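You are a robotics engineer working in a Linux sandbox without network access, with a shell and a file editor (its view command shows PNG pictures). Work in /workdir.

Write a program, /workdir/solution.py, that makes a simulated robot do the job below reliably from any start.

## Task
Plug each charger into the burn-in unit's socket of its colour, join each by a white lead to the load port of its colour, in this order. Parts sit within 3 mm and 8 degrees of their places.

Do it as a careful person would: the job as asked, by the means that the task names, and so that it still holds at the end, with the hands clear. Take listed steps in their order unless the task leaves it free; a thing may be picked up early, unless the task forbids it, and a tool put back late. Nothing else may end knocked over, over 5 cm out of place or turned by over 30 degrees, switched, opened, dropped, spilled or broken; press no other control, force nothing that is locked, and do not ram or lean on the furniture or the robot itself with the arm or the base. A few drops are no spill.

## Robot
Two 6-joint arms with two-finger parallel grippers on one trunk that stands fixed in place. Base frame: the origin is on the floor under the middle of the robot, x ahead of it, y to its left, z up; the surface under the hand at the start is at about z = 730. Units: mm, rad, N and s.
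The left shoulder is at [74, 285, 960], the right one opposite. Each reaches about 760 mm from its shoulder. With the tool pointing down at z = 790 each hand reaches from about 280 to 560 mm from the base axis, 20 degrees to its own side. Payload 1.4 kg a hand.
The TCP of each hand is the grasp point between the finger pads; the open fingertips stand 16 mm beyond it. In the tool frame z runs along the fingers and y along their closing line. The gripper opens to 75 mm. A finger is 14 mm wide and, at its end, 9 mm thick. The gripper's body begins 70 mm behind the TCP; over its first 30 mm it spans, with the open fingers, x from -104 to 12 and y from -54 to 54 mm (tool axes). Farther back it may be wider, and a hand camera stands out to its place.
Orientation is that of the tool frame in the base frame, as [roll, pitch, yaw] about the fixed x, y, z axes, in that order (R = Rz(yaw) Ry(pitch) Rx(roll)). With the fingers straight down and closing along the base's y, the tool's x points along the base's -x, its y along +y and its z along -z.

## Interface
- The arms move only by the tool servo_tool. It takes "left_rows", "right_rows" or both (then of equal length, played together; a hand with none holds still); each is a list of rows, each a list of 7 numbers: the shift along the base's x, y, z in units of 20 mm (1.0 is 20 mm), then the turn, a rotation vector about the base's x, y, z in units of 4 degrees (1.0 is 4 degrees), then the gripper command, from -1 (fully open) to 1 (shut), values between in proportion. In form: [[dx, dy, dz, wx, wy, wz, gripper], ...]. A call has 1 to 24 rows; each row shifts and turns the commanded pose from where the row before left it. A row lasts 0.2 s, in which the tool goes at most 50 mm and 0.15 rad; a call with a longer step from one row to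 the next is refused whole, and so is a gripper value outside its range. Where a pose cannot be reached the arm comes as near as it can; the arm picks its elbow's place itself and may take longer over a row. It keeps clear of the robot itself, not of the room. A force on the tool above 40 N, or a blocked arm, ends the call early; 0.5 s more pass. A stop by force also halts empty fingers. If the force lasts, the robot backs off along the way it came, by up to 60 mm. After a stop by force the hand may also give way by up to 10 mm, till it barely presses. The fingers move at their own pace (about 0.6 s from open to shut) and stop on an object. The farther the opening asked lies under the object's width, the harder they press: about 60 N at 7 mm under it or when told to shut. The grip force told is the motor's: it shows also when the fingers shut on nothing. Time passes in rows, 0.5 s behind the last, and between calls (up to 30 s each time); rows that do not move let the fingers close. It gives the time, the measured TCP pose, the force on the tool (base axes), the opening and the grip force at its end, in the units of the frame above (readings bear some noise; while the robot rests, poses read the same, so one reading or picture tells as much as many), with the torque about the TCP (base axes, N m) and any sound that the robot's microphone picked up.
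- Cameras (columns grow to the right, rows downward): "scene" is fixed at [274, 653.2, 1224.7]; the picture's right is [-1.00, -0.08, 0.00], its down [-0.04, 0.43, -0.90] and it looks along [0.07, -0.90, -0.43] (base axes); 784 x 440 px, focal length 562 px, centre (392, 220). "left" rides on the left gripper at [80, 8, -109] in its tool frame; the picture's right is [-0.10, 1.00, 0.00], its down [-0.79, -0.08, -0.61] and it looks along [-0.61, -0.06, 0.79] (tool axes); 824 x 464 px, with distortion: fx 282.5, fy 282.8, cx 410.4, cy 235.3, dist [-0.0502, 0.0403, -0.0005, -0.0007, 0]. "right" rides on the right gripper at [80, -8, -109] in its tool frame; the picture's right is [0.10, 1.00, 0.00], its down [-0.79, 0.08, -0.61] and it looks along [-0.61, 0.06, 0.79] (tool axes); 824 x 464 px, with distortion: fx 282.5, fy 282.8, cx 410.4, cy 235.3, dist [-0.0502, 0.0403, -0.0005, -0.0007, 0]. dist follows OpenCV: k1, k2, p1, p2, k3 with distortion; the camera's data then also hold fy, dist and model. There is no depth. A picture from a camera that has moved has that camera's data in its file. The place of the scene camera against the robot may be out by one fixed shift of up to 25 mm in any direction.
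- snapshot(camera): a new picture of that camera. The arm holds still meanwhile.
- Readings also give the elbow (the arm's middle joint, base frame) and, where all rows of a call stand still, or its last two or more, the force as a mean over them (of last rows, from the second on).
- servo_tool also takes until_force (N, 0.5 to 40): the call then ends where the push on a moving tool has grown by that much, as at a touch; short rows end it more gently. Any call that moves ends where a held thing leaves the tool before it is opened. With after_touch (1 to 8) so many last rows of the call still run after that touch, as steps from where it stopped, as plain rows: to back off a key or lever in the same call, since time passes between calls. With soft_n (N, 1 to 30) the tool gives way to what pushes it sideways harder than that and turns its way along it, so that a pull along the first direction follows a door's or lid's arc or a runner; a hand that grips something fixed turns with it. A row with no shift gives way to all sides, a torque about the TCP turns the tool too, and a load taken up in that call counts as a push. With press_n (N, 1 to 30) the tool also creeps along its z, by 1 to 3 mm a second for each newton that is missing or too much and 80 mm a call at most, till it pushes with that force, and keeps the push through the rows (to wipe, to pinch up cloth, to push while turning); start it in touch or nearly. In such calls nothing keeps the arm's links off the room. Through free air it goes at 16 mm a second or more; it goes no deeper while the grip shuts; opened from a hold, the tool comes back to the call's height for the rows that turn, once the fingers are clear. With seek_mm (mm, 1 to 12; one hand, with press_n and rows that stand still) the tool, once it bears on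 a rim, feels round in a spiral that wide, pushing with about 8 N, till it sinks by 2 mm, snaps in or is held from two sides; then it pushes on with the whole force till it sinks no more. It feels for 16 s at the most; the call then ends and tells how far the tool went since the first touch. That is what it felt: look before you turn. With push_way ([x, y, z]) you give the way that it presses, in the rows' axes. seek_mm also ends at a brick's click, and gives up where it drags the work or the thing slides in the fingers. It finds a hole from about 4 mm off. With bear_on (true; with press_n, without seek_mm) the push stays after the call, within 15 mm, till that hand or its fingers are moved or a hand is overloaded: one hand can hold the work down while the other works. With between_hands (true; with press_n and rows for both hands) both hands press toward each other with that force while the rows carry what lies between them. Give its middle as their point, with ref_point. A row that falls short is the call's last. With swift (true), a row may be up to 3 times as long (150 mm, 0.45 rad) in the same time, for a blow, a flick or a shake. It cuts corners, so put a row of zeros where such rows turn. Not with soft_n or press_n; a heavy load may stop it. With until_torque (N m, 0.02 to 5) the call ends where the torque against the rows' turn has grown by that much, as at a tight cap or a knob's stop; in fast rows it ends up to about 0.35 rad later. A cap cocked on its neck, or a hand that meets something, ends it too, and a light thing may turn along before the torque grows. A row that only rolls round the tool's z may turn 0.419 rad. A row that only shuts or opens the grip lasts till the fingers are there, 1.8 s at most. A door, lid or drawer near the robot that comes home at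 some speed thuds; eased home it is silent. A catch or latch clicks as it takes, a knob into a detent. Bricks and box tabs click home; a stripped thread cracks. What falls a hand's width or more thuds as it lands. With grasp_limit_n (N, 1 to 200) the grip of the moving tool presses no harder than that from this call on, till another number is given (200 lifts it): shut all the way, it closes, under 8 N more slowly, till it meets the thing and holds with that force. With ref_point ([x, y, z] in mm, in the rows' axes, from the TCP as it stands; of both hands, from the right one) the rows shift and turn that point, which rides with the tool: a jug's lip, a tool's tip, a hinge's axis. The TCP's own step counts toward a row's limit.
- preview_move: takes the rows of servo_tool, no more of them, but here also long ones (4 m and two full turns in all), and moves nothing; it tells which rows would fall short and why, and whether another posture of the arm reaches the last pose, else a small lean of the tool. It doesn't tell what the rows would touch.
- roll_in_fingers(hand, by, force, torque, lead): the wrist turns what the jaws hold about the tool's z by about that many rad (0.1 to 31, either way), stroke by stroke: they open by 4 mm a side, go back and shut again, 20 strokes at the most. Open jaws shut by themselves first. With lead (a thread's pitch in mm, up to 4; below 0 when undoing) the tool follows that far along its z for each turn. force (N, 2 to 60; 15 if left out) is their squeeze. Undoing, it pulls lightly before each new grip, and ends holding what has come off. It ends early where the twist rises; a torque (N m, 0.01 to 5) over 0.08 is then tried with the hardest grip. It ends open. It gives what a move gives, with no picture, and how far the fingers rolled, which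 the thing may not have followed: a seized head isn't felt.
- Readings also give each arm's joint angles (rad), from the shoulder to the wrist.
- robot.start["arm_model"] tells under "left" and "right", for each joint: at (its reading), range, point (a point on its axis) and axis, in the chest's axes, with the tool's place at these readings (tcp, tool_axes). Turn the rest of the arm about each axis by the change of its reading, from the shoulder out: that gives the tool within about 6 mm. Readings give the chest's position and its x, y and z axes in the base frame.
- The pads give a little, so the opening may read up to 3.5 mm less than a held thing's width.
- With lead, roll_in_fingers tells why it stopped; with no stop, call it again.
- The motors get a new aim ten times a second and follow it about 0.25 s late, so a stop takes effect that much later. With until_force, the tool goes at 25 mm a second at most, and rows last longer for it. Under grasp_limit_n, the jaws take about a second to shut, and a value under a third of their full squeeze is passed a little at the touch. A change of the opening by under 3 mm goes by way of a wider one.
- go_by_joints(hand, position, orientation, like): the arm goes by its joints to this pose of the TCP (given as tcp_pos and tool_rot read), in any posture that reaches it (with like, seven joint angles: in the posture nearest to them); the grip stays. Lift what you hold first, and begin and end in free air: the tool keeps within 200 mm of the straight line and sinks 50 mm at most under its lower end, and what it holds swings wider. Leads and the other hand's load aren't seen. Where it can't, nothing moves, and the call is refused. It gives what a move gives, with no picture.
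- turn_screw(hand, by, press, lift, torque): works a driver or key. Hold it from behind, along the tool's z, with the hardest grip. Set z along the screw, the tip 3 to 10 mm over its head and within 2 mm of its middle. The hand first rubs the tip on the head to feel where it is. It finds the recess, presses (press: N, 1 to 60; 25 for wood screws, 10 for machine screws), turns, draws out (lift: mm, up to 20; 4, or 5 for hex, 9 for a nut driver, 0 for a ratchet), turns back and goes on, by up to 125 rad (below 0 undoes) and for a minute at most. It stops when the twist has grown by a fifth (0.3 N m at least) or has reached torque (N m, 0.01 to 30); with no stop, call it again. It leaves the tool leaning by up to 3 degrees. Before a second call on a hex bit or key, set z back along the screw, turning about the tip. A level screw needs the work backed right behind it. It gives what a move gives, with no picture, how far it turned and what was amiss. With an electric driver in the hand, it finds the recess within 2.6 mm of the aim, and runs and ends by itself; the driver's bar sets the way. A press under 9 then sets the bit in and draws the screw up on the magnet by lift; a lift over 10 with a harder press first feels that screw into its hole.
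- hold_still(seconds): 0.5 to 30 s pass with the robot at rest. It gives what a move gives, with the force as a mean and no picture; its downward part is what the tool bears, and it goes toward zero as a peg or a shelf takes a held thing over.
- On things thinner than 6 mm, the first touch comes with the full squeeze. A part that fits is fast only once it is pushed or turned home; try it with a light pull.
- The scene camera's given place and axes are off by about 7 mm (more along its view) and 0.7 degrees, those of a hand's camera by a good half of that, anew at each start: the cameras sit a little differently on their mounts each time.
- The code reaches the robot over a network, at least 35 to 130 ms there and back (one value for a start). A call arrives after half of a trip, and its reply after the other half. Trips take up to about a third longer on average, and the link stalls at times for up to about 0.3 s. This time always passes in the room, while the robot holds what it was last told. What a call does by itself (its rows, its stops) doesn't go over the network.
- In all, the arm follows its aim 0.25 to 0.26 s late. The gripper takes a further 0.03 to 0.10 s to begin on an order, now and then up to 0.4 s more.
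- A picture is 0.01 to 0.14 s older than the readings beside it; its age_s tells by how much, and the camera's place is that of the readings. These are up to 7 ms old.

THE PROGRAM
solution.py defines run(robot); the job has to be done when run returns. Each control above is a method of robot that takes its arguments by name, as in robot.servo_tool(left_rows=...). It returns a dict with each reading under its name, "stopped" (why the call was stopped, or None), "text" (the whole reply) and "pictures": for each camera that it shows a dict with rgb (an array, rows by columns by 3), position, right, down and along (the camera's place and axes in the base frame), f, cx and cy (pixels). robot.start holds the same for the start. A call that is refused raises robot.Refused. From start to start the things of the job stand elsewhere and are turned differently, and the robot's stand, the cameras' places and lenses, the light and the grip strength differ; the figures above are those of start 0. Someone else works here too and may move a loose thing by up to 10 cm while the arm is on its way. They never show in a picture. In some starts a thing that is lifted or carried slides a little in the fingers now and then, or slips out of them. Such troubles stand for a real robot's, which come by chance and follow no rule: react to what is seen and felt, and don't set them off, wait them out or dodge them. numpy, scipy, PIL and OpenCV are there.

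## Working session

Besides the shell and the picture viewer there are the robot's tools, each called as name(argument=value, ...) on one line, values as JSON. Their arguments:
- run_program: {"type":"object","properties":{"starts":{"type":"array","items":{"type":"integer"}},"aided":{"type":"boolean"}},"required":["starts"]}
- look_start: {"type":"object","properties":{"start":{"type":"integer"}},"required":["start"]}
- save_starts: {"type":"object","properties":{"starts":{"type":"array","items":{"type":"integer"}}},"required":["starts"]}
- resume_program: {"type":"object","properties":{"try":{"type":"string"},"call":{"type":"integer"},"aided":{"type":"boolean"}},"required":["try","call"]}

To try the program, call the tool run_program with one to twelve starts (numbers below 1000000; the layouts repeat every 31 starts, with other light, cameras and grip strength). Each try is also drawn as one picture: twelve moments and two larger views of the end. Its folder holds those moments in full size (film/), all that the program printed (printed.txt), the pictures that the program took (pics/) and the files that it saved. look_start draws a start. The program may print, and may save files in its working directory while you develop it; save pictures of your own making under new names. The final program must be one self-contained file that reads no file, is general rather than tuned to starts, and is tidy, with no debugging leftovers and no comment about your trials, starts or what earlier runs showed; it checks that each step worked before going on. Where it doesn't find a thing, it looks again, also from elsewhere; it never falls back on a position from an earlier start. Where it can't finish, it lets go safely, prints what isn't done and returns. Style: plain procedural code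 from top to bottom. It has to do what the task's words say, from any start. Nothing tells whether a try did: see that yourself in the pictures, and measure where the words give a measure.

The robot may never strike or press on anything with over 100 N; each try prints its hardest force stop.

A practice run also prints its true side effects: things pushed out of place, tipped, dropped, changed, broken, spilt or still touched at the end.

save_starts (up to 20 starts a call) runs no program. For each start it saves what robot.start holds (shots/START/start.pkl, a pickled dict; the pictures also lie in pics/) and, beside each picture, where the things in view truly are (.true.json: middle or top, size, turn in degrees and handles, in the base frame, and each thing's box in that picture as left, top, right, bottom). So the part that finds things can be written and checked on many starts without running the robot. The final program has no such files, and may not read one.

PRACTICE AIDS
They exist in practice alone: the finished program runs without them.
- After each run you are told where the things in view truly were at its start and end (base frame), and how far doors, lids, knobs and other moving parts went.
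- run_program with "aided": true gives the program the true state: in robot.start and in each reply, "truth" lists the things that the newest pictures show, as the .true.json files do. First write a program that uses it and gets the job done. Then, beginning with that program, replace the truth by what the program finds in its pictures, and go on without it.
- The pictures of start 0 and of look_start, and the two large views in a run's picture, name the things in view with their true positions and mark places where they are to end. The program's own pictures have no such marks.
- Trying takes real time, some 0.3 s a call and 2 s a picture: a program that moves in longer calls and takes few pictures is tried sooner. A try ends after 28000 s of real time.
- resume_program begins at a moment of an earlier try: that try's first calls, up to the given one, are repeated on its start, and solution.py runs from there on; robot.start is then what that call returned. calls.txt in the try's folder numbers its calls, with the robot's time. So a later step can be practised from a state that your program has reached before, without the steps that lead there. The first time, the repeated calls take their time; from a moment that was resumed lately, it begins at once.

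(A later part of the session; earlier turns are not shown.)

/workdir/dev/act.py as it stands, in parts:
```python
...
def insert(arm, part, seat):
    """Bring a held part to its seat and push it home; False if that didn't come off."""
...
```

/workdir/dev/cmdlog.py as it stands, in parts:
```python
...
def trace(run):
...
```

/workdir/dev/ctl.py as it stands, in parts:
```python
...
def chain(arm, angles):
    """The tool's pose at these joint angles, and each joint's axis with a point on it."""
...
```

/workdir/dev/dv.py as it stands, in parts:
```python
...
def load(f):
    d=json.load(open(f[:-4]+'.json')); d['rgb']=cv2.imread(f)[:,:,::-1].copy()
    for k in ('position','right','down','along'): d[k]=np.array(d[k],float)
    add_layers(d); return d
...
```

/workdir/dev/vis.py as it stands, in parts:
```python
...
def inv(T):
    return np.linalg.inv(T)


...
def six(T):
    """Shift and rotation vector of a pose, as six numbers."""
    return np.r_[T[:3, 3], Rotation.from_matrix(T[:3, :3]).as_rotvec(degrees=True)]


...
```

```bash
cd /workdir; python dev/cmdlog.py 014_start1 469-483 501-516; python - <<'E'
import pickle
st,log=pickle.load(open('/workdir/runs/014_start1/log.pkl','rb'))
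for n in (509,511,513,514,515): print(n,log[n-1][2]['text'][:900].replace('\n',' | '));print()
E
```

```text
469 r 9 aim [ 436.9 -370.2  766.2] read-aim [-0.8  0.7  2.1] [ 0.2 -0.4  0.8] F [-0.9 -0.1  1. ] None 
471 r 15 aim [ 479.1 -375.6  786.9] read-aim [-32.9   6.1 -18.4] [1.7 8.3 0.1] F [-10.2   1.2   2. ] None 
473 r 4 aim [ 497.3 -376.1  801.2] read-aim [-49.2   7.6 -31.5] [ 2.  12.8 -0.6] F [-15.5   0.2   1.1] None 
475 r 4 aim [ 511.6 -376.6  814.5] read-aim [-62.    7.7 -43.5] [ 2.4 16.3 -0.8] F [-17.6   1.   -1.9] None 
477 r 4 aim [ 524.4 -378.   827.9] read-aim [-73.9   9.3 -56.2] [ 3.  19.8 -1.2] F [-22.7   0.4  -1. ] None 
479 r 4 aim [ 536.  -378.6  841.1] read-aim [-84.4  10.  -68.5] [ 3.7 23.6 -1.7] F [-25.8   0.6  -0.3] None 
481 r 8 aim [ 451.6 -368.2  771.2] read-aim [-6.8  0.3 -2.2] [-0.3  1.1  0.3] F [-0.5 -0.6 -0.3] None 
482 r 5 aim [ 441.5 -367.9  769. ] read-aim [-3.2  1.5 -1. ] [0.1 0.6 0. ] F [ 1.4 -0.4 -1. ] None 
483 r 6 aim [ 389.2 -368.4  773.2] read-aim [-4.4  1.4 -0.8] [ 0.4  1.3 -0.3] F [ 1.4  0.8 -0.9] None 

501 r 9 aim [ 436.9 -370.3  766.7] read-aim [-2.2  1.2  1.4] [-0.   0.   0.8] F [-1.7 -0.3  0.6] None 
503 r 15 aim [ 480.3 -376.   788. ] read-aim [-33.5   5.2 -18.7] [1.6 8.3 0. ] F [-6.2 -0.3 -0.3] None 
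505 r 4 aim [ 497.5 -375.8  802.1] read-aim [-49.4   6.2 -31.9] [ 1.8 12.3 -0.6] F [-12.7   0.2  -1.2] None 
507 r 4 aim [ 510.9 -376.1  814.3] read-aim [-61.4   6.7 -42.8] [ 2.3 16.5 -1.1] F [-19.   -0.1   1.2] None 
509 r 4 aim [ 523.7 -377.3  827.7] read-aim [-73.2   8.3 -55.9] [ 2.8 20.1 -1.4] F [-22.7   0.    0.1] None 
511 r 4 aim [ 535.3 -377.9  840.9] read-aim [-84.2   9.1 -68.7] [ 3.2 23.4 -1.9] F [-22.7  -0.1   2. ] None 
513 r 9 aim [ 451.2 -367.9  770.6] read-aim [-10.5  -3.6 -28.7] [ 1.2  6.1 -0.4] F [-4.6  0.6 16.5] stopped in row 9 (right hand): 
514 r 3 aim [ 440.7 -371.5  741.9] read-aim [ 0.9 -0.3  0.1] [-0.  -0.3  0.1] F [-4.8  1.5 18.3] None 
515 r 7 aim [ 388.7 -368.1  772.6] read-aim [-11.6   1.9  -9.6] [ 0.2  2.8 -1. ] F [ 2.   0.4 -1. ] None 

509 time_s: 1000.6 | left_tcp_pos: [290.8, 336.3, 965.0] | left_tool_rot: [3.129, -0.04, 3.137] | left_contact_force: [0.5, 0.4, 0.0] | left_ft_torque: [-0.02, 0.05, -0.01] | left_grip_width: 49.9 | left_grip_force: 0.1 | left_joint angles: [-0.12, 0.056, 0.0, 1.836, 1.288, 1.588, -0.126] | left_elbow: [92.3, 307.7, 1224.9] | right_tcp_pos: [450.5, -369.0, 771.8] | right_tool_rot: [3.098, 0.663, 3.116] | right_contact_force: [-22.7, 0.0, 0.1] | right_ft_torque: [-0.02, 0.1, 0.01] | right_grip_width: 15.6 | right_grip_force: 56.6 | right_joint angles: [-0.227, 0.475, 0.0, 2.29, -0.271, 1.405, -0.161] | right_elbow: [197.8, -331.0, 1196.3] | right joints allow a turn about the tool's z of: [2.269, -1.92] | chest position: [-0.4, -0.0, 960.2] | chest axes: [[1.0, 0.0, 0.0005], [0.0, 1.0, 0.0], [-0.0005, 0.0, 1.0]] | stops so far: 12, the hardest at 62 N

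511 time_s: 1002.3 | left_tcp_pos: [290.8, 336.3, 965.0] | left_tool_rot: [3.129, -0.04, 3.137] | left_contact_force: [1.2, 0.5, 0.1] | left_ft_torque: [-0.04, -0.02, 0.03] | left_grip_width: 49.9 | left_grip_force: 0.1 | left_joint angles: [-0.12, 0.056, 0.0, 1.836, 1.288, 1.588, -0.126] | left_elbow: [92.3, 307.7, 1224.9] | right_tcp_pos: [451.1, -368.8, 772.2] | right_tool_rot: [3.1, 0.667, 3.117] | right_contact_force: [-22.7, -0.1, 2.0] | right_ft_torque: [-0.04, 0.24, -0.01] | right_grip_width: 15.6 | right_grip_force: 56.3 | right_joint angles: [-0.225, 0.475, 0.0, 2.29, -0.274, 1.405, -0.161] | right_elbow: [196.6, -332.2, 1197.0] | right joints allow a turn about the tool's z of: [2.269, -1.92] | chest position: [-0.4, -0.0, 960.2] | chest axes: [[1.0, 0.0, 0.0005], [0.0, 1.0, 0.0], [-0.0005, 0.0, 1.0]] | stops so far: 12, the hardest at 62 N

513 time_s: 1005.2 | left_tcp_pos: [290.8, 336.5, 965.0] | left_tool_rot: [3.129, -0.04, 3.137] | left_contact_force: [-0.8, 0.4, -0.1] | left_ft_torque: [-0.03, -0.02, -0.01] | left_grip_width: 49.9 | left_grip_force: 0.0 | left_joint angles: [-0.12, 0.056, 0.0, 1.836, 1.288, 1.588, -0.126] | left_elbow: [92.3, 307.7, 1224.9] | right_tcp_pos: [440.7, -371.5, 741.9] | right_tool_rot: [3.072, 0.555, 3.087] | right_contact_force: [-4.6, 0.6, 16.5] | right_ft_torque: [-0.11, 0.08, -0.05] | right_grip_width: 15.6 | right_grip_force: 56.2 | right_joint angles: [-0.239, 0.578, 0.0, 2.227, -0.201, 1.405, -0.159] | right_elbow: [220.4, -338.7, 1179.4] | right joints allow a turn about the tool's z of: [2.269, -1.92] | chest position: [-0.4, 0.2, 960.2] | chest axes: [[1.0, 0.0, 0.0004], [0.0, 1.0, -0.0003], [-0.0004, 0.0003, 1.0]] | stops so far: 13, the hardest at 62 N | stopped in row 9 (right hand): the force on the tool passed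 its limit

514 time_s: 1006.4 | left_tcp_pos: [290.8, 336.5, 965.0] | left_tool_rot: [3.129, -0.04, 3.137] | left_contact_force: [-0.1, -0.2, -0.8] | left_mean force: [-0.27, 0.07, -0.1] | left_ft_torque: [0.01, 0.0, 0.02] | left_grip_width: 49.9 | left_grip_force: 0.0 | left_joint angles: [-0.12, 0.056, 0.0, 1.836, 1.288, 1.588, -0.126] | left_elbow: [92.3, 307.7, 1224.9] | right_tcp_pos: [441.6, -371.8, 742.0] | right_tool_rot: [3.072, 0.56, 3.089] | right_contact_force: [-4.8, 1.5, 18.3] | right_mean force: [-5.33, 1.66, 19.12] | right_ft_torque: [-0.18, 0.07, -0.03] | right_grip_width: 15.6 | right_grip_force: 55.7 | right_joint angles: [-0.239, 0.579, 0.0, 2.227, -0.206, 1.405, -0.159] | right_elbow: [220.4, -338.7, 1179.4] | right joints allow a turn about the tool's z of: [2.269, -1.92] | chest position: [-0.3, 0.2, 960.2] | chest axes: [[1.0, 0.0, 0.0004], [0.0, 1.0, -0.0003], [-0.0004, 0.0003, 1.0]] | stops so far: 13, the hardest at 62

515 time_s: 1008.4 | left_tcp_pos: [290.9, 336.5, 965.0] | left_tool_rot: [3.129, -0.04, 3.137] | left_contact_force: [0.0, 0.6, -1.1] | left_mean force: [-0.13, -0.16, -0.22] | left_ft_torque: [0.03, 0.02, 0.03] | left_grip_width: 49.9 | left_grip_force: 0.0 | left_joint angles: [-0.12, 0.056, 0.0, 1.836, 1.288, 1.588, -0.126] | left_elbow: [92.3, 307.7, 1224.9] | right_tcp_pos: [377.1, -366.2, 763.0] | right_tool_rot: [3.089, 0.613, 3.087] | right_contact_force: [2.0, 0.4, -1.0] | right_mean force: [0.91, 0.05, -1.1] | right_ft_torque: [0.0, 0.02, -0.05] | right_grip_width: 15.6 | right_grip_force: 56.3 | right_joint angles: [-0.272, 0.342, 0.0, 2.557, -0.349, 1.395, -0.182] | right_elbow: [162.1, -331.4, 1206.7] | right joints allow a turn about the tool's z of: [2.269, -1.92] | chest position: [0.0, -0.0, 960.2] | chest axes: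 [[1.0, 0.0, 0.0], [0.0, 1.0, 0.0], [0.0, 0.0, 1.0]] | stops so far: 13, the hardest at 62 N
```

```bash
cd /workdir; for s in 0 1 6; do awk '/STATE/{exit} {print}' runs/014_start$s/out.txt | grep "tip\|in hand\|PLUG IN\|seated" | sed 's/q[0-9.]* \[[^]]*\] F/F/' | cut -c1-130 ; done | grep -v "^PLUG" | head -130
```

```text
115  in hand q0.63 U0.85 3.8 [ 1.3  0.2  0.1 -0.  -0.4 -0. ] 37.3 ye[507, 97, 774] y0.0 t89
117   tip U0.88 0.5 [-4.7  1.9  0.3  0.1 -0.3  0.2] F [-1.8  0.6  0.1] ye[537, 97, 757] y-1.0 t90 
119   tip U0.87 4.2 [-2.  -2.2  1.   0.2 -0.6  0.1] F [-13.8   3.5   3.2] ye[540, 93, 758] y-1.0 t90 
121   tip U0.87 1.5 [ 1.7  1.   0.3  0.1 -1.4  0.3] F [-5.   2.  -3.6] ye[543, 96, 757] y0.0 t91 
123   tip U0.90 1.8 [ 6.   1.1  0.5 -0.  -1.1  0.5] F [-8.5  0.3 -5.5] ye[548, 96, 757] y0.0 t90 
125   tip U0.88 0.6 [ 8.8  1.2  0.5 -0.4 -0.4  0.4] F [-13.7   2.1  -1.6] ye[551, 96, 757] y0.0 t89 
127   tip U0.87 0.7 [9.2 1.2 0.5 0.1 0.2 0.4] F [-15.8   2.2   1.3] ye[551, 96, 757] y0.0 t89 
129   tip U0.87 0.9 [ 9.7  1.2  0.5  0.  -0.1  0.3] F [-16.2   1.4   2.9] ye[552, 96, 757] y0.0 t89 
131   tip U0.86 1.2 [14.   1.1  0.7 -0.2 -0.9  0.5] F [-17.9   0.7  -1.5] ye[556, 96, 757] y0.0 t90 snap
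133   tip U0.85 0.9 [13.7  1.2  0.6  0.1 -0.1  0.6] F [-26.6   2.3   0.8] ye[556, 96, 757] y0.0 t89 snap
  seated? charger U0.88 9.4 q0.92 [-0.5  0.   0.2 -0.4  1.4 -0.1]
696  in hand q0.67 U0.80 13.5 [ 0.6 -0.1  1.   0.  -0.2  0. ] 37.2 bl[510, -21, 772] y1.0 t89
698   tip U0.82 1.8 [-7.9  0.1 -4.9 -0.3  0.5 -0.3] F [-1.1  0.  -0.8] bl[533, -8, 753] y-1.0 t89 
700   tip U0.80 3.2 [-0.6  2.9  3.6 -0.1  0.   0.1] F [-11.4  -1.6   0.9] bl[540, -5, 761] y0.0 t89 
702   tip U0.82 1.3 [ 4.   0.2  0.3  0.6 -0.7 -0.1] F [-7.1 -3.8 -3. ] bl[545, -8, 757] y-1.0 t90 
704   tip U0.80 1.1 [ 9.4  0.2  0.4  0.5 -0.7 -0.5] F [-9.6 -2.6 -2.5] bl[550, -8, 757] y-1.0 t90 
706   tip U0.79 1.2 [10.6  0.3  0.3 -0.1 -0.  -0.5] F [-14.2  -3.1   1. ] bl[551, -8, 757] y-1.0 t89 
708   tip U0.78 1.6 [14.1  0.2  0.5  0.2 -0.4 -0.5] F [-15.3  -1.6  -1.6] bl[555, -8, 757] y-1.0 t89 snap
710   tip U0.77 0.5 [15.1  0.2  0.4 -0.3 -0.  -0.3] F [-21.7  -3.4   2.3] bl[556, -8, 758] y-1.0 t89 snap
712   tip U0.78 1.4 [15.1  0.3  0.4 -0.5 -0.  -0.2] F [-24.1  -3.9   0.5] bl[556, -8, 758] y-1.0 t89 snap
  seated? charger U0.83 9.6 q0.77 [-0.6  0.1  0.2 -0.3  1.5 -0.3]
47  in hand q0.62 U0.90 3.5 [ 0.6 -0.   1.  -0.   0.   0. ] 37.0 or[457, -165, 776] y-2.0 t90
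49   tip U0.89 1.4 [-7.5 -3.2 -0.6  0.1  0.4 -0.6] F [-2.3 -0.5  0.8] or[483, -165, 756] y-1.0 t89 
51   tip U0.90 3.4 [-0.8  4.5 -1.3  0.2  0.   0.2] F [-11.8  -1.    1. ] or[490, -158, 756] y0.0 t89 
53   tip U0.90 0.5 [ 1.5  0.1  0.8  0.3 -0.5  0.1] F [-4.8 -2.6 -6.1] or[492, -162, 757] y0.0 t90 
55   tip U0.88 1.2 [ 4.3  0.2  0.8  0.6 -0.6  0.1] F [-8.3 -0.1 -6.2] or[495, -162, 757] y0.0 t89 
57   tip U0.89 0.4 [ 8.7  0.2  0.9  0.9 -0.8 -0. ] F [-11.1  -0.6  -5.1] or[500, -162, 757] y0.0 t90 
59   tip U0.89 1.0 [10.7  0.2  0.7  0.6 -0.3 -0.1] F [-16.9  -1.8   1.5] or[502, -162, 757] y-1.0 t89 
61   tip U0.88 0.2 [12.9  0.1  0.6  0.5  0.  -0.2] F [-14.5  -0.6   2.6] or[504, -162, 757] y-1.0 t89 
63   tip U0.89 0.5 [14.9  0.2  0.7  0.4 -0.1 -0.1] F [-19.7  -1.6   3.4] or[506, -162, 757] y-1.0 t89 snap
65   tip U0.88 0.7 [15.   0.2  0.7  0.2 -0.1  0.2] F [-19.9   1.2   6.1] or[506, -162, 757] y0.0 t89 snap
  seated? charger U0.93 5.4 q0.88 [-0.3 -0.1  0.2  0.2  1.2 -0.1]
237  in hand q0.66 U0.73 3.5 [-1.5  0.1  0.1 -0.   1.6 -0. ] 37.2 pi[462, -373, 766] y-1.0 t91
239   tip U0.72 1.5 [-4.2 -2.4 -5.4  0.1 -0.9  1.2] F [-1.7  0.5  0.7] pi[485, -373, 751] y1.0 t91 snap
241   tip U0.76 3.4 [ 3.1  0.3  0.3 -0.3 -1.8  1.2] F [-5.7  0.3 -6.9] pi[493, -370, 757] y1.0 t91 snap
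243   tip U0.75 1.0 [13.9  0.3  0.4  0.2 -2.5  1.2] F [-16.2   1.3   4.7] pi[504, -370, 756] y1.0 t92 
245   tip U0.75 3.7 [16.3  0.4 -1.8  1.   0.5  1.2] F [-7.   0.7  9.1] pi[506, -370, 756] y1.0 t92 snap
247   tip U0.76 4.5 [16.3  0.3 -1.5 -0.4 -0.7  0.4] F [-15.7   0.3   2.1] pi[506, -370, 756] y0.0 t92 snap
  seated? charger U0.79 4.3 q0.89 [-0.8  0.1  0.1 -0.5 -0.5 -0.1]
276  in hand q0.62 U0.78 2.5 [-1.1  0.1 -0.2 -0.1  0.5  0. ] 37.0 pu[459, -264, 775] y0.0 t89
278   tip U0.75 0.5 [-3.1 -0.4  2.8 -0.3 -0.4 -0.2] F [-2.8 -0.1  0.9] pu[487, -266, 759] y0.0 t90 snap
280   tip U0.71 3.2 [ 3.3  0.2  0.6 -0.1 -1.7 -0.2] F [-3.5  0.6 -5. ] pu[493, -266, 757] y0.0 t91 snap
282   tip U0.71 1.8 [ 8.1  0.1  0.7  0.1 -0.5 -0.1] F [-9.5 -1.2 -5.8] pu[498, -266, 758] y0.0 t89 
284   tip U0.70 0.5 [11.2  0.1  0.6 -0.1  0.  -0. ] F [-15.4  -0.5  -2.7] pu[501, -266, 758] y0.0 t89 
286   tip U0.70 0.8 [13.7  0.1  0.5 -0.2  0.3 -0. ] F [-15.6  -0.8   3.7] pu[503, -266, 758] y0.0 t88 
288   tip U0.69 0.6 [16.   0.1  0.5 -0.2  0.3 -0.1] F [-22.3  -2.6   7.1] pu[506, -266, 758] y0.0 t89 snap
290   tip U0.67 1.4 [16.   0.1  0.5 -0.3  0.3 -0.1] F [-22.2  -1.2   6.3] pu[506, -266, 758] y0.0 t89 snap
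  seated? charger U0.79 4.6 q0.86 [-0.3 -0.   0.1 -0.2  1.1 -0. ]
323  in hand q0.63 U0.69 2.9 [-0.9  0.1  0.4  0.1  0.2 -0.1] 37.2 bl[462, -57, 777] y-1.0 t90
325   tip U0.73 0.4 [-4.3 -1.2  1.  -0.5 -0.3 -0.3] F [-0.3 -0.8 -1. ] bl[486, -59, 758] y-1.0 t90 snap
327   tip U0.73 2.7 [ 3.2  0.9  0.5 -0.1 -1.2 -0.3] F [-4.8 -1.2 -3.5] bl[494, -57, 757] y-1.0 t91 snap
329   tip U0.73 1.7 [ 9.2  0.8  0.7 -0.1 -1.  -0.3] F [-10.9  -1.6  -5.2] bl[500, -57, 757] y-1.0 t90 
331   tip U0.72 1.1 [10.7  0.8  0.5 -0.4  0.2  0.1] F [-14.8  -1.7   0.1] bl[501, -58, 758] y-1.0 t89 
333   tip U0.71 1.4 [11.2  0.8  0.6 -0.3  0.   0.1] F [-18.5  -1.7  -0.3] bl[502, -58, 758] y-1.0 t89 
335   tip U0.73 0.9 [15.   0.8  0.7 -0.2 -0.3  0.3] F [-22.1  -2.8   0.4] bl[506, -58, 757] y-1.0 t89 snap
337   tip U0.73 0.7 [15.2  0.8  0.6 -0.6  0.1  0.6] F [-27.3  -2.2   4. ] bl[506, -58, 758] y0.0 t89 snap
  seated? charger U0.78 7.2 q0.88 [-0.3 -0.1  0.3  0.2  1.1 -0.2]
60  in hand q0.68 U0.89 1.3 [-0.2 -0.   2.  -0.  -1.5  0. ] 37.2 or[511, -113, 774] y0.0 t90
62   tip U0.91 1.0 [-5.3 -0.7 -1.9 -0.2 -0.2 -0.5] F [-0.9 -0.2 -1. ] or[536, -112, 754] y-1.0 t89 
64   tip U0.90 2.7 [ 2.8 -0.   2.2  0.1 -1.  -0.4] F [-6.6 -2.5 -3.7] or[544, -112, 757] y-1.0 t89 
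66   tip U0.90 1.1 [ 9.3 -0.1  2.2  0.2 -1.  -0.5] F [-11.8  -1.7  -3.7] or[550, -112, 758] y-1.0 t89 
68   tip U0.91 0.9 [11.1 -0.   1.9 -0.2  0.  -0.5] F [-19.4  -2.5   3.5] or[552, -112, 758] y-1.0 t88 
70   tip U0.90 1.5 [14.6 -0.1  2.1  0.2 -0.6 -0.5] F [-16.3  -0.8  -2.1] or[555, -112, 758] y-1.0 t89 snap
72   tip U0.90 0.5 [14.8 -0.   1.9 -0.5  0.2 -0.1] F [-24.8  -1.7   5.6] or[556, -112, 758] y0.0 t88 snap
  seated? charger U0.93 5.3 q0.90 [ 0.1 -0.   0.2 -0.2  1.5 -0.3]
102  in hand q0.74 U0.75 7.1 [-0.7 -0.  -6.9 -0.  10.2  0. ] 37.1 ye[511, 106, 777] y1.0 t90
132  in hand q0.61 U0.77 3.0 [ 1.  -0.1 -0.9 -0.  -0.4  0. ] 37.0 ye[505, 92, 772] y-1.0 t89
134   tip U0.77 1.8 [-4.8  2.2  3.  -0.3 -0.2  0.5] F [-2.1  1.3  0.7] ye[536, 98, 759] y0.0 t90 
136   tip U0.75 4.3 [-1.6 -3.3  1.6 -0.2 -0.5  0.3] F [-11.6   1.4   0.6] ye[540, 92, 758] y0.0 t90 
138   tip U0.75 1.4 [ 2.3  0.4  0.8 -0.4 -1.2  0.4] F [-2.6  0.  -4.3] ye[544, 96, 757] y0.0 t91 
140   tip U0.75 2.2 [ 4.   0.4  0.8 -0.2 -0.4  0.5] F [-10.9   1.1  -4.9] ye[546, 96, 757] y0.0 t90 
142   tip U0.76 1.0 [ 7.2  0.5  0.9 -0.3 -0.5  0.5] F [-8.6  0.4 -8. ] ye[548, 96, 757] y0.0 t90 
144   tip U0.77 0.3 [ 9.   0.4  1.  -0.5 -0.3  0.4] F [-14.2   3.6  -5.5] ye[550, 96, 758] y0.0 t89 
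146   tip U0.74 1.1 [10.1  0.4  0.9 -0.3 -0.2  0.3] F [-18.9   3.   -5.4] ye[551, 96, 758] y0.0 t89 
148   tip U0.75 0.8 [11.2  0.4  0.9 -0.1 -0.1  0.2] F [-19.6   1.3  -4. ] ye[552, 96, 758] y0.0 t89 
150   tip U0.75 0.6 [14.8  0.3  1.  -0.3 -0.4  0.3] F [-19.8   2.3  -7.7] ye[555, 96, 758] y0.0 t89 snap
152   tip U0.75 0.6 [15.2  0.2  1.  -0.1 -0.1  0.2] F [-25.4   2.9  -2.7] ye[556, 96, 758] y0.0 t89 snap
154   tip U0.73 0.5 [14.8  0.4  1.   0.1  0.1  0.3] F [-26.    3.5  -5.5] ye[556, 96, 758] y0.0 t88 snap
  seated? charger U0.79 8.3 q0.93 [-0.1  0.1  0.3  0.1  1.2  0.4]
198  in hand q0.63 U0.75 1.5 [-0.4  0.1 -0.6 -0.   0.2  0. ] 37.1 pi[508, -320, 773] y-1.0 t90
200   tip U0.72 2.4 [-4.8 -3.6  1.  -0.3 -0.3  0.2] F [-2.9  0.4  0.8] pi[536, -324, 757] y0.0 t91 snap
202   tip U0.73 3.5 [ 2.5  0.2  0.6 -0.5 -1.3  0.4] F [-6.  -0.2 -5.7] pi[543, -320, 757] y0.0 t91 snap
204   tip U0.73 1.4 [ 7.5  0.2  0.7 -0.4 -1.   0.5] F [-9.5 -0.1 -5.7] pi[548, -320, 757] y0.0 t90 
206   tip U0.75 0.8 [10.1  0.2  0.7 -0.2 -0.2  0.3] F [-14.6   0.8  -2.3] pi[551, -320, 757] y0.0 t90 
208   tip U0.74 0.4 [11.6  0.1  0.4 -0.2  0.1  0.4] F [-18.    0.2   2.7] pi[552, -320, 757] y0.0 t89 
210   tip U0.75 1.6 [13.9  0.2  0.7 -0.2 -0.3  0.3] F [-16.5   0.3  -0.9] pi[554, -320, 757] y0.0 t90 snap
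212   tip U0.75 0.4 [15.3  0.2  0.6 -0.1  0.1  0.3] F [-21.   -0.7   3.5] pi[556, -320, 757] y0.0 t89 snap
214   tip U0.75 1.4 [15.3  0.2  0.6 -0.1 -0.1  0.3] F [-27.6   0.3   4.9] pi[556, -320, 757] y0.0 t89 snap
  seated? charger U0.80 6.8 q0.92 [-0.2 -0.   0.4  0.1  1.  -0. ]
235  in hand q0.58 U0.74 0.7 [ 1.1  0.1  0.4 -0.  -0.2 -0. ] 37.0 pu[508, -219, 775] y-1.0 t90
237   tip U0.74 1.1 [-7.1  0.1 -1.1 -0.2 -0.1 -0.4] F [-1.7  0.1  0.6] pu[533, -216, 755] y-1.0 t90 snap
239   tip U0.72 3.2 [ 2.9  0.5  0.8 -0.2 -1.1 -0.3] F [-5.6 -0.4 -5.5] pu[543, -216, 757] y-1.0 t91 snap
241   tip U0.73 1.4 [ 6.5  0.4  0.9  0.  -1.  -0.2] F [-6.2  0.  -5. ] pu[547, -216, 757] y-1.0 t90 
243   tip U0.74 0.7 [ 9.5  0.5  0.9  0.2 -0.8 -0.3] F [-10.5  -0.1  -4.9] pu[550, -216, 757] y-1.0 t90 
245   tip U0.73 0.6 [10.3  0.5  0.8  0.3 -0.4 -0.2] F [-14.3  -0.5  -1.8] pu[551, -216, 757] y-1.0 t89 
247   tip U0.73 1.2 [13.4  0.5  1.   0.2 -0.7 -0.2] F [-14.1  -1.9  -2. ] pu[554, -216, 757] y-1.0 t90 
249   tip U0.71 0.6 [15.5  0.4  1.  -0.  -0.5 -0.3] F [-17.7  -0.7  -3.5] pu[556, -216, 757] y-1.0 t89 snap
251   tip U0.71 0.3 [15.5  0.4  0.9 -0.1 -0.2 -0.1] F [-18.3  -1.    0.2] pu[556, -216, 758] y-1.0 t89 snap
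  seated? charger U0.78 5.6 q0.88 [ 0.   0.   0.2  0.   1.  -0.4]
272  in hand q0.61 U0.62 2.7 [ 0.7 -0.   0.   0.  -0.3  0. ] 36.9 bl[507, -7, 775] y0.0 t90
274   tip U0.65 1.0 [-6.  -3.7 -3.4 -0.4  0.2 -0.6] F [-0.8  1.2 -1.2] bl[535, -11, 753] y-1.0 t90 snap
276   tip U0.67 2.7 [-0.5  2.6  4.5 -0.2 -0.5 -0.2] F [-13.8  -2.8   1. ] bl[540, -5, 761] y0.0 t90 snap
278   tip U0.63 1.2 [ 4.  -0.1  0.7  0.1 -1.1 -0.5] F [-6.8 -1.6 -1.5] bl[545, -8, 757] y0.0 t91 snap
280   tip U0.65 1.4 [ 9.4 -0.   0.8  0.3 -1.1 -0.5] F [-8.9 -0.2 -2.9] bl[550, -8, 757] y0.0 t90 
282   tip U0.67 0.7 [10.5 -0.1  0.7  0.1 -0.2 -0.5] F [-17.2  -2.8  -0.8] bl[551, -8, 757] y0.0 t89 
284   tip U0.65 1.2 [11.2 -0.1  0.8  0.1 -0.3 -0.3] F [-18.8  -2.   -1.5] bl[552, -8, 757] y0.0 t89 
286   tip U0.65 1.2 [15.3 -0.1  0.9  0.5 -0.6 -0.4] F [-13.8   0.2  -5.9] bl[556, -8, 757] y0.0 t89 snap
288   tip U0.63 0.7 [15.4 -0.   0.8 -0.2  0.1 -0. ] F [-24.5  -4.9   0.2] bl[556, -8, 758] y0.0 t89 snap
  seated? charger U0.69 7.6 q0.89 [-0.  -0.1  0.2  0.6  0.9 -0. ]
```

```bash
cd /workdir; cat > dev/t21.py <<'E'
import sys; sys.path.insert(0,'/workdir/dev')
from cmdlog import *
np.set_printoptions(precision=2,suppress=True)
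class RB: pass
for run,ns in (('014_start1',range(42,56)),('014_start6',range(268,280)),('014_start0',range(112,124)),('014_start6',range(129,140))):
    st,log=pickle.load(open('/workdir/runs/%s/log.pkl'%run,'rb')); o=trace(run); rb=RB(); rb.start=st
    for n in ns:
        if n in o:
            c=o[n]; h=c['h']; arm=dict(robot=rb,name=h); q=np.array(c['r'][h+'_joint angles'])
            T,ax,pt=chain(arm,q)
            # solve joints for aim
            target=T@inv(c['read'])@c['aim']; qq=q.copy(); idx=[0,1,3,4,5,6]
            for it in range(20):
                T2,ax,pt=chain(arm,qq); J=np.vstack([np.cross(ax,T2[:3,3]-pt).T,ax.T])[:,idx]
                e=np.r_[target[:3,3]-T2[:3,3],np.radians(six(target@inv(T2))[3:])]; qq[idx]+=np.linalg.solve(J,e)
            print(run,n,h[0],'read',c['read'][:3,3],'q',np.degrees(q[idx]),'lag',np.degrees(q-qq)[idx],'F',c['F'])
    print()
E
python dev/t21.py
```

```text
014_start1 43 r read [442.7  37.2 745.6] q [ 48.13  56.89  77.58  28.82 123.82  63.43] lag [-0.12 -0.4   0.85 -0.98 -0.02 -0.45] F [-1.2 -3.1  0.2]
014_start1 44 r read [443.3  35.3 770.8] q [ 48.01  53.8   77.18  32.2  123.82  63.31] lag [-0.2   0.3   0.65 -1.04 -0.04 -0.17] F [-0.3 -0.1 -0.7]
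014_start1 45 r read [ 434.7 -165.3  785.8] q [ 23.2   25.21 128.4   -8.31 103.88  21.6 ] lag [-0.21  0.35  0.03  0.43  0.33  0.64] F [ 1.9  1.3 -1.6]
014_start1 46 r read [ 435.5 -164.5  777.9] q [ 23.32  26.7  128.92 -10.77 103.82  21.6 ] lag [-0.16 -0.05  0.15  0.25  0.3   0.55] F [-0.7  0.4  0.4]
014_start1 48 r read [ 462.  -166.   758.4] q [ 21.08  33.69 123.19 -12.38 101.99  19.6 ] lag [-0.51 -0.26  0.5   0.16 -0.13  0.36] F [-2.3 -0.5  0.8]
014_start1 50 r read [ 471.2 -159.1  759.6] q [ 21.49  35.01 120.61 -11.52 101.81  19.6 ] lag [ 0.04  0.18  0.87  7.97 -2.18  0.28] F [-11.8  -1.    1. ]
014_start1 52 r read [ 473.5 -163.   761.6] q [ 20.91  34.61 121.12 -12.2  101.59  19.02] lag [-0.1   0.21  0.86  7.34 -2.16  0.2 ] F [-4.8 -2.6 -6.1]
014_start1 54 r read [ 477.3 -163.7  762.2] q [ 20.51  34.89 120.21 -11.69 101.18  19.08] lag [-0.03  0.24  1.3  10.08 -3.13 -0.  ] F [-8.3 -0.1 -6.2]

014_start6 268 r read [487.   23.1 747.2] q [ 42.8   56.09  81.02  13.58 117.    35.41] lag [ 0.06 -0.3   0.43  0.    0.15 -0.59] F [-0.2  0.6  3.1]
014_start6 269 r read [486.5  21.9 772.2] q [ 42.69  52.83  80.9   16.9  117.    35.29] lag [-0.06  0.33  0.66 -1.03 -0.04 -0.15] F [ 0.4  0.9 -2. ]
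014_start6 270 r read [487.5 -11.6 784.2] q [ 39.59  47.5   88.01  14.78 115.62  33.  ] lag [ 0.14  0.63 -0.03  0.49  0.77  0.56] F [ 2.1  2.5 -1.2]
014_start6 271 r read [488.5 -10.5 780.5] q [ 39.59  47.78  88.52  13.29 115.62  32.89] lag [ 0.15 -0.08  0.04  0.57  0.7   0.56] F [0.1 0.  0.4]
014_start6 273 r read [516.  -13.9 760.5] q [ 37.13  54.09  81.47  13.58 114.02  31.  ] lag [-0.09  0.19  0.11  0.19  0.42  0.47] F [-0.8  1.2 -1.2]
014_start6 275 r read [524.   -8.9 768.4] q [ 37.01  54.72  78.61  15.18 114.02  30.83] lag [ 0.33 -0.14  0.88  6.63 -2.68  0.16] F [-13.8  -2.8   1. ]
014_start6 277 r read [527.8 -10.6 764.4] q [ 36.73  55.18  78.9   13.52 114.08  30.6 ] lag [ 0.21  0.3   0.4   6.   -2.35  0.22] F [-6.8 -1.6 -1.5]
014_start6 279 r read [534.3 -11.4 765.2] q [ 36.1   55.98  77.18  14.21 113.67  30.42] lag [ 0.43  0.35  0.94  8.15 -3.66  0.01] F [-8.9 -0.2 -2.9]

014_start0 112 l read [406.5  63.1 770.9] q [ 39.48  32.2  120.49  -3.61 111.78  35.7 ] lag [ 0.02  0.44  0.55 -1.05 -0.08 -0.01] F [-0.2 -0.6 -1.5]
014_start0 113 l read [486.7  97.  789.4] q [ 28.82  36.38 107.72   1.49 106.23  26.59] lag [-0.1  -0.1   0.38 -0.59  0.38  0.31] F [-2.5  2.3  1.2]
014_start0 114 l read [483.5  97.6 779.3] q [ 28.88  37.82 107.72   1.09 106.23  26.59] lag [ 0.07 -0.13  0.1   0.75  0.52  0.4 ] F [-0.4  0.4  1.1]
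014_start0 116 l read [513.3  97.5 761.8] q [ 26.87  44.12 101.7   -0.8  104.68  24.52] lag [-0.05 -0.12  0.4  -0.5   0.17 -0.05] F [-1.8  0.6  0.1]
014_start0 118 l read [519.6  95.9 763.6] q [ 26.81  44.81  99.92   0.   104.79  24.58] lag [ 0.18 -0.04  0.91  7.3  -2.08  0.02] F [-13.8   3.5   3.2]
014_start0 120 l read [522.6  98.  763.1] q [ 26.53  44.92 100.38  -1.38 105.08  24.41] lag [ 0.12  0.11  0.99  6.29 -1.65  0.  ] F [-5.   2.  -3.6]
014_start0 122 l read [528.3  98.8 764.3] q [ 26.01  45.61  98.32   0.17 104.62  24.52] lag [ 0.24  0.38  1.23  9.24 -2.66  0.01] F [-8.5  0.3 -5.5]

014_start6 129 l read [490.  135.5 767.8] q [ 24.92  38.5  109.78  -1.32 106.8   22.12] lag [ 0.23  0.1   0.51 -0.59 -0.08 -0.09] F [ 0.5  0.2 -1.7]
014_start6 130 l read [489.5  96.2 782.2] q [ 29.68  39.19 104.11   4.7  108.8   25.78] lag [ 0.36 -0.34  0.47 -0.41 -0.39 -0.1 ] F [-2.5  1.7  0.9]
014_start6 131 l read [487.1  98.2 774.2] q [ 29.62  40.22 104.11   4.58 108.8   25.78] lag [ 0.28 -0.39  0.09  1.08 -0.41 -0.08] F [-0.6  0.8  1.1]
014_start6 133 l read [517.8 100.8 760. ] q [ 27.5   46.01  97.69   3.61 108.29  24.52] lag [ 0.01 -0.47  0.46 -0.31 -0.1   0.36] F [-2.1  1.3  0.7]
014_start6 135 l read [524.8  97.6 760. ] q [ 27.5   47.21  95.4    4.53 108.52  24.58] lag [ 0.31 -0.27  0.4   8.21 -2.18  0.51] F [-11.6   1.4   0.6]
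014_start6 137 l read [527.4 100.7 758.9] q [ 27.1   47.33  96.09   2.81 108.52  24.29] lag [ 0.19 -0.24  0.7   7.06 -1.98  0.42] F [-2.6  0.  -4.3]
014_start6 139 l read [531.1 100.3 760.8] q [ 26.81  47.78  93.91   5.21 108.12  24.29] lag [ 0.38  0.18  0.89 10.5  -2.74  0.25] F [-10.9   1.1  -4.9]
```

```bash
cd /workdir; cat > dev/t22.py <<'E'
import sys; sys.path.insert(0,'/workdir/dev')
from cmdlog import *
for run in ('014_start0','014_start1','014_start6'):
    o=trace(run); ns=sorted(o); k=0
    lead=lambda n: np.linalg.norm(o[n]['read'][:3,3]-o[n]['aim'][:3,3])
    while k<len(ns):
        if lead(ns[k])>25 and not o[ns[k]]['r']['stopped']:
            j=k
            while j<len(ns)-3 and lead(ns[j])>25 and not o[ns[j]]['r']['stopped']: j+=1
            seq=ns[k:j]
            if not seq: k+=1; continue
            d=lambda n: o[n]['read'][:3,3]-o[n]['aim'][:3,3]
            print(run[4:],ns[k],'leads',[int(lead(n)) for n in seq][-5:],'ang %.0f'%max(np.linalg.norm(six(o[n]['read']@inv(o[n]['aim']))[3:]) for n in seq),'Fmax %.0f'%max(np.linalg.norm(o[n]['F']) for n in seq),'before',d(ns[k-1]),'eased',d(ns[j]),o[ns[j]]['F'],'after',d(ns[min(j+2,len(ns)-1)]),'STOP'*bool(o[ns[j]]['r']['stopped']))
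            k=j
        k+=1
E
python dev/t22.py
```

```text
start0 118 leads [54, 57, 72, 85, 88] ang 19 Fmax 27 before [-0.   1.1 -0.1] eased [-5.1  1.  -2.6] [-7.  -0.7  7.6] after [ 1.4  0.2 -3.4] 
start0 185 leads [31, 52, 36, 30, 46] ang 23 Fmax 29 before [-0.7  1.4 -0.6] eased [ -7.1 -12.3  -3.6] [ 2.2  3.  -0.7] after [ -9.1 -12.6  -0.3] 
start0 699 leads [45, 48, 59, 62, 75] ang 18 Fmax 24 before [-1.4 -0.3 -3.3] eased [-5.1  2.8 -2.3] [-2.8  1.6  3.3] after [ 2.   3.5 -4.3] 
start1 50 leads [55, 58, 57, 57, 74] ang 16 Fmax 21 before [-2.  -4.2 -0.7] eased [-3.8  0.2 -1.3] [-4.9  0.6  2.7] after [ 1.  -1.6 -1. ] 
start1 240 leads [40, 51] ang 10 Fmax 17 before [ 0.7 -2.6 -6.2] eased [-47.7   5.4 -37.6] [-7.   0.7  9.1] after [-2.7  0.3 -3.8] STOP
start1 246 leads [56] ang 12 Fmax 16 before [-47.7   5.4 -37.6] eased [-2.7  0.3 -3.8] [-7.4 -1.5  6.9] after [5.3 0.8 0.5] 
start1 279 leads [55, 59, 60, 60, 61] ang 14 Fmax 24 before [ 1.9 -0.4  2.1] eased [-3.4 -0.4 -1.9] [-11.3   0.3   9.6] after [5.  0.8 1.4] 
start1 326 leads [46, 52, 66, 79, 82] ang 19 Fmax 28 before [ 0.9 -0.8  1. ] eased [-4.9  0.8 -1.9] [-5.3  2.4  5.9] after [ 2.8  2.5 -1. ] 
start1 359 leads [44] ang 5 Fmax 6 before [-12.9   1.8   1.7] eased [ 0.5  0.7 -1.3] [ 0.3 -0.7 -0.4] after [-1.1  0.9 -2.5] 
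start1 374 leads [47] ang 4 Fmax 2 before [-13.6   1.    3.7] eased [ 0.8  1.9 -1.6] [-2.3 -2.1 -0.4] after [-1.2  1.  -0.7] 
start1 388 leads [46] ang 5 Fmax 5 before [-15.5   1.7   3.3] eased [ 0.3 -0.1 -0.8] [-0.6  0.3 -1.5] after [-1.3  1.8 -2.6] 
start1 403 leads [48] ang 4 Fmax 2 before [-15.3   0.2   5.1] eased [ 2.   2.1 -0.3] [-2.3 -2.5 -0.5] after [-1.7  1.  -1.7] 
start1 471 leads [38, 58, 76, 93, 109] ang 24 Fmax 26 before [-0.8  0.7  2.1] eased [-6.8  0.3 -2.2] [-0.5 -0.6 -0.3] after [-4.4  1.4 -0.8] 
start1 487 leads [38, 59, 76, 93, 109] ang 24 Fmax 27 before [-1.   1.7  2.6] eased [-7.   1.4 -0.9] [ 0.9 -0.5 -1.3] after [-4.4  1.5 -1.2] 
start1 503 leads [38, 59, 75, 92, 109] ang 24 Fmax 23 before [-2.2  1.2  1.4] eased [-10.5  -3.6 -28.7] [-4.6  0.6 16.5] after [-11.6   1.9  -9.6] STOP
start1 551 leads [40, 39, 39, 40] ang 9 Fmax 12 before [-2.   1.7  3.6] eased [-2.  -0.2  0.2] [ 1.2 -0.1 -1.9] after [-0.4  0.5  1.5] 
start1 564 leads [39, 39, 39, 39] ang 8 Fmax 10 before [-0.4  0.5  1.5] eased [-2.3  2.1 -1.3] [ 0.6 -0.6 -1.3] after [-1.4  1.4  1. ] 
start1 577 leads [40, 40, 39, 40] ang 9 Fmax 10 before [-1.4  1.4  1. ] eased [ 0.8 -0.2 -0.7] [ 1.1 -0.1 -1. ] after [-0.5  1.   0.8] 
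start1 590 leads [40, 39, 40, 40] ang 8 Fmax 9 before [-0.5  1.   0.8] eased [-0.7 -0.5 -0.9] [ 1.7  0.2 -0.8] after [0.5 0.  0.9] 
start1 603 leads [38, 38, 37, 38] ang 8 Fmax 11 before [0.5 0.  0.9] eased [ 5.8 -2.   0.5] [ 4.3 -1.  -2.8] after [-4.3 -0.8 -2.4] 
start1 723 leads [57, 75, 89, 90, 106] ang 24 Fmax 18 before [-1.5 -0.7  3.4] eased [-5.7 -1.  -1.4] [ 7.3  0.6 -9.5] after [-0.  -0.6  3.2] 
start1 850 leads [38, 38, 38, 37] ang 9 Fmax 10 before [-0.8  0.4  2.3] eased [ 0.8 -0.  -0.5] [ 0.8 -0.7 -1.3] after [-3.5  0.1 -1.1] 
start1 980 leads [36, 34, 52, 58, 74] ang 17 Fmax 21 before [ 1.5 -0.4  0.3] eased [-4.3  0.3 -2.1] [-0.2  0.8 -1.9] after [ 1.2  0.5 -0.9] 
start1 1019 leads [37, 36, 37, 36] ang 9 Fmax 9 before [2.6 1.  1.9] eased [ 2.   3.  -0.2] [ 0.9  0.  -2.3] after [1.6 0.3 0.7] 
start1 1032 leads [40, 39, 39, 40] ang 9 Fmax 10 before [1.6 0.3 0.7] eased [ 1.2  1.4 -1.9] [ 0.4  0.5 -1.9] after [ 5.4 -0.2  0.2] 
start1 1067 leads [36, 55, 72, 88, 103] ang 23 Fmax 29 before [-1.8 -0.6 -2.2] eased [-5.7  2.6 -6.3] [-3.4  0.3  2.2] after [-3.1  3.1 -3.7] 
start1 1083 leads [33, 52, 54, 53] ang 12 Fmax 14 before [0.5 1.2 0.8] eased [-2.6 -0.3 -2.3] [-11.6   0.4   9.3] after [ 1.9  2.6 -0.4] 
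start6 63 leads [35, 49, 54, 67, 70] ang 16 Fmax 25 before [ 0.5 -1.1 -1.7] eased [-4.1  0.2 -0.7] [-4.7  0.8  6.6] after [ 1.7 -0.2 -1.9] 
start6 135 leads [86, 101, 100, 102, 102] ang 23 Fmax 27 before [-0.4 -0.5  2. ] eased [-6.4  0.3 -2.5] [-2.7  0.6 -2.3] after [-0.3 -1.6 -1.7] 
start6 201 leads [60, 61, 76, 78, 94] ang 20 Fmax 28 before [ 0.2 -1.6  0.7] eased [-5.3 -0.2 -2.8] [-4.6 -0.5  6.7] after [ 3.5 -0.8 -0.9] 
start6 238 leads [58, 60, 73, 74, 76] ang 16 Fmax 18 before [-1.8 -1.2 -1.3] eased [-4.   0.4 -1.9] [-6.9  1.1  5.8] after [ 1.1  0.1 -1.4] 
start6 275 leads [45, 49, 63, 74, 77] ang 18 Fmax 25 before [-0.6 -2.7 -2.4] eased [-5.1  0.8 -2.3] [-4.8  0.1  2.3] after [ 1.5 -0.3 -1.5] 
start6 320 leads [36, 57, 63] ang 14 Fmax 20 before [ 3.  -1.2  1.8] eased [-3.7 -0.5 -2.2] [-1.7  0.1  2.7] after [ 3.5 -1.  -0.8] 
start6 443 leads [36, 52, 67, 67] ang 15 Fmax 16 before [-4.  -0.1  0.8] eased [-3.7  0.2  1.3] [-6.4 -0.2  6.1] after [ 0.3 -0.2  2.5] 
start6 517 leads [58, 75, 88, 89, 105] ang 24 Fmax 20 before [-0.3  0.1  6.6] eased [-6.   0.   1.2] [-1.7  0.2  0.4] after [ 0.2 -0.5  2.9] 
start6 562 leads [37, 58, 73, 72, 87] ang 19 Fmax 14 before [-1.8 -0.8  6. ] eased [-4.8 -0.2  1.3] [ 0.9  0.6 -0.8] after [-0.7 -0.4  3.9] 
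start6 627 leads [53, 67, 78, 79, 93] ang 21 Fmax 22 before [-3.7 -0.7  4.8] eased [-5.8  0.7  4.8] [-1.1  0.1 -0.5] after [-2.1  1.4  4.2] 
start6 699 leads [32, 53, 69, 85, 99] ang 22 Fmax 25 before [-0.3  1.6  7.2] eased [-6.1  0.9  1.2] [ 0.4  0.7 -2.6] after [-5.9 -0.8  1.4] 
start6 715 leads [54, 68, 69, 81, 81] ang 18 Fmax 20 before [-2.7  0.2  6.1] eased [-4.9  0.6  2.8] [-3.9 -0.6  0.4] after [-1.  -0.7  4.6] 
```

```bash
cd /workdir; python dev/cmdlog.py 014_start1 236-250; python - <<'E'
import pickle
st,log=pickle.load(open('/workdir/runs/014_start1/log.pkl','rb'))
for n in (244,): print(n,log[n-1][2]['text'][-500:].replace('\n',' | '));print()
import collections
c=collections.Counter()
for s in (0,1,6):
    st,log=pickle.load(open('/workdir/runs/014_start%d/log.pkl'%s,'rb'))
    for name,k,r in log:
        if r.get('heard'): c[str(r['heard'])]+=1
        if r.get('stopped'): c[__import__('re').sub(r'\d+','N',r['stopped'])[:150]]+=1
    print(s,collections.Counter(l[0] for l in log))
for k,v in c.most_common(): print(v,k)
E
```

```text
236 r 3 aim [ 441.7 -369.1  773.4] read-aim [ 1.7 -4.1 -5.5] [ 0.4 -0.9 -0.1] F [-0.4  0.1  1.3] None 
238 r 8 aim [ 466.4 -370.2  759.2] read-aim [ 0.7 -2.6 -6.2] [-0.  -0.9  0.9] F [-1.7  0.5  0.7] None 
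240 r 15 aim [ 504.9 -372.8  788.9] read-aim [-28.1   3.2 -28.8] [1.2 7.2 0.2] F [-5.7  0.3 -6.9] None 
242 r 4 aim [ 524.7 -375.5  795.7] read-aim [-36.4   5.5 -36.5] [2.3 9.8 0.2] F [-16.2   1.3   4.7] None 
244 r 4 aim [ 535.9 -375.4  794.9] read-aim [-47.7   5.4 -37.6] [ 3.1 12.6 -0. ] F [-7.   0.7  9.1] stopped in row 4 (right hand): 
246 r 5 aim [ 534.8 -375.5  794.6] read-aim [-43.6   6.6 -34.8] [ 1.8 11.9 -0.5] F [-15.7   0.3   2.1] None 
248 r 5 aim [ 491.3 -368.9  761.9] read-aim [-2.7  0.3 -3.8] [-0.6  0.8  0.1] F [-7.4 -1.5  6.9] None 
249 r 2 aim [ 491.3 -368.9  761.9] read-aim [ 0.8 -0.1 -1.7] [-0.7  0.1  0.2] F [-0.6  0.3 -0.2] None 
250 r 6 aim [ 472.1 -369.1  795.2] read-aim [5.3 0.8 0.5] [-0.1 -0.9 -0.2] F [ 1.4  0.5 -0.3] None 

244 right_joint angles: [-0.22, 0.613, 0.0, 2.145, -0.284, 1.382, -0.143] | right_elbow: [229.8, -334.3, 1176.0] | right joints allow a turn about the tool's z of: [2.269, -1.92] | chest position: [-0.2, 0.1, 960.2] | chest axes: [[1.0, 0.0001, 0.0003], [-0.0001, 1.0, -0.0002], [-0.0003, 0.0002, 1.0]] | heard: snap | stops so far: 6, the hardest at 51 N | stopped in row 4 (right hand): the force on the tool passed its limit at 40 N (the readings are from after the stop); the commanded pose is now the measured one

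0 Counter({'servo_tool': 547, 'snapshot': 427, 'preview_move': 132})
1 Counter({'servo_tool': 671, 'snapshot': 486, 'preview_move': 132})
6 Counter({'servo_tool': 544, 'snapshot': 394, 'preview_move': 70})
26 stopped in row N (right hand): the force on the tool passed its limit at N N (the readings are from after the stop); the commanded pose is now the mea
20 snap
6 stopped in row N (left hand): the force on the tool passed its limit at N N (the readings are from after the stop); the commanded pose is now the meas
5 stopped in row N (right hand): the force on the tool passed its limit at N N (the readings are from after the stop) (hand on the robot's body); the co
1 stopped in row N (right hand): the arm was blocked (hand on the robot's body); the commanded pose is now the measured one
```

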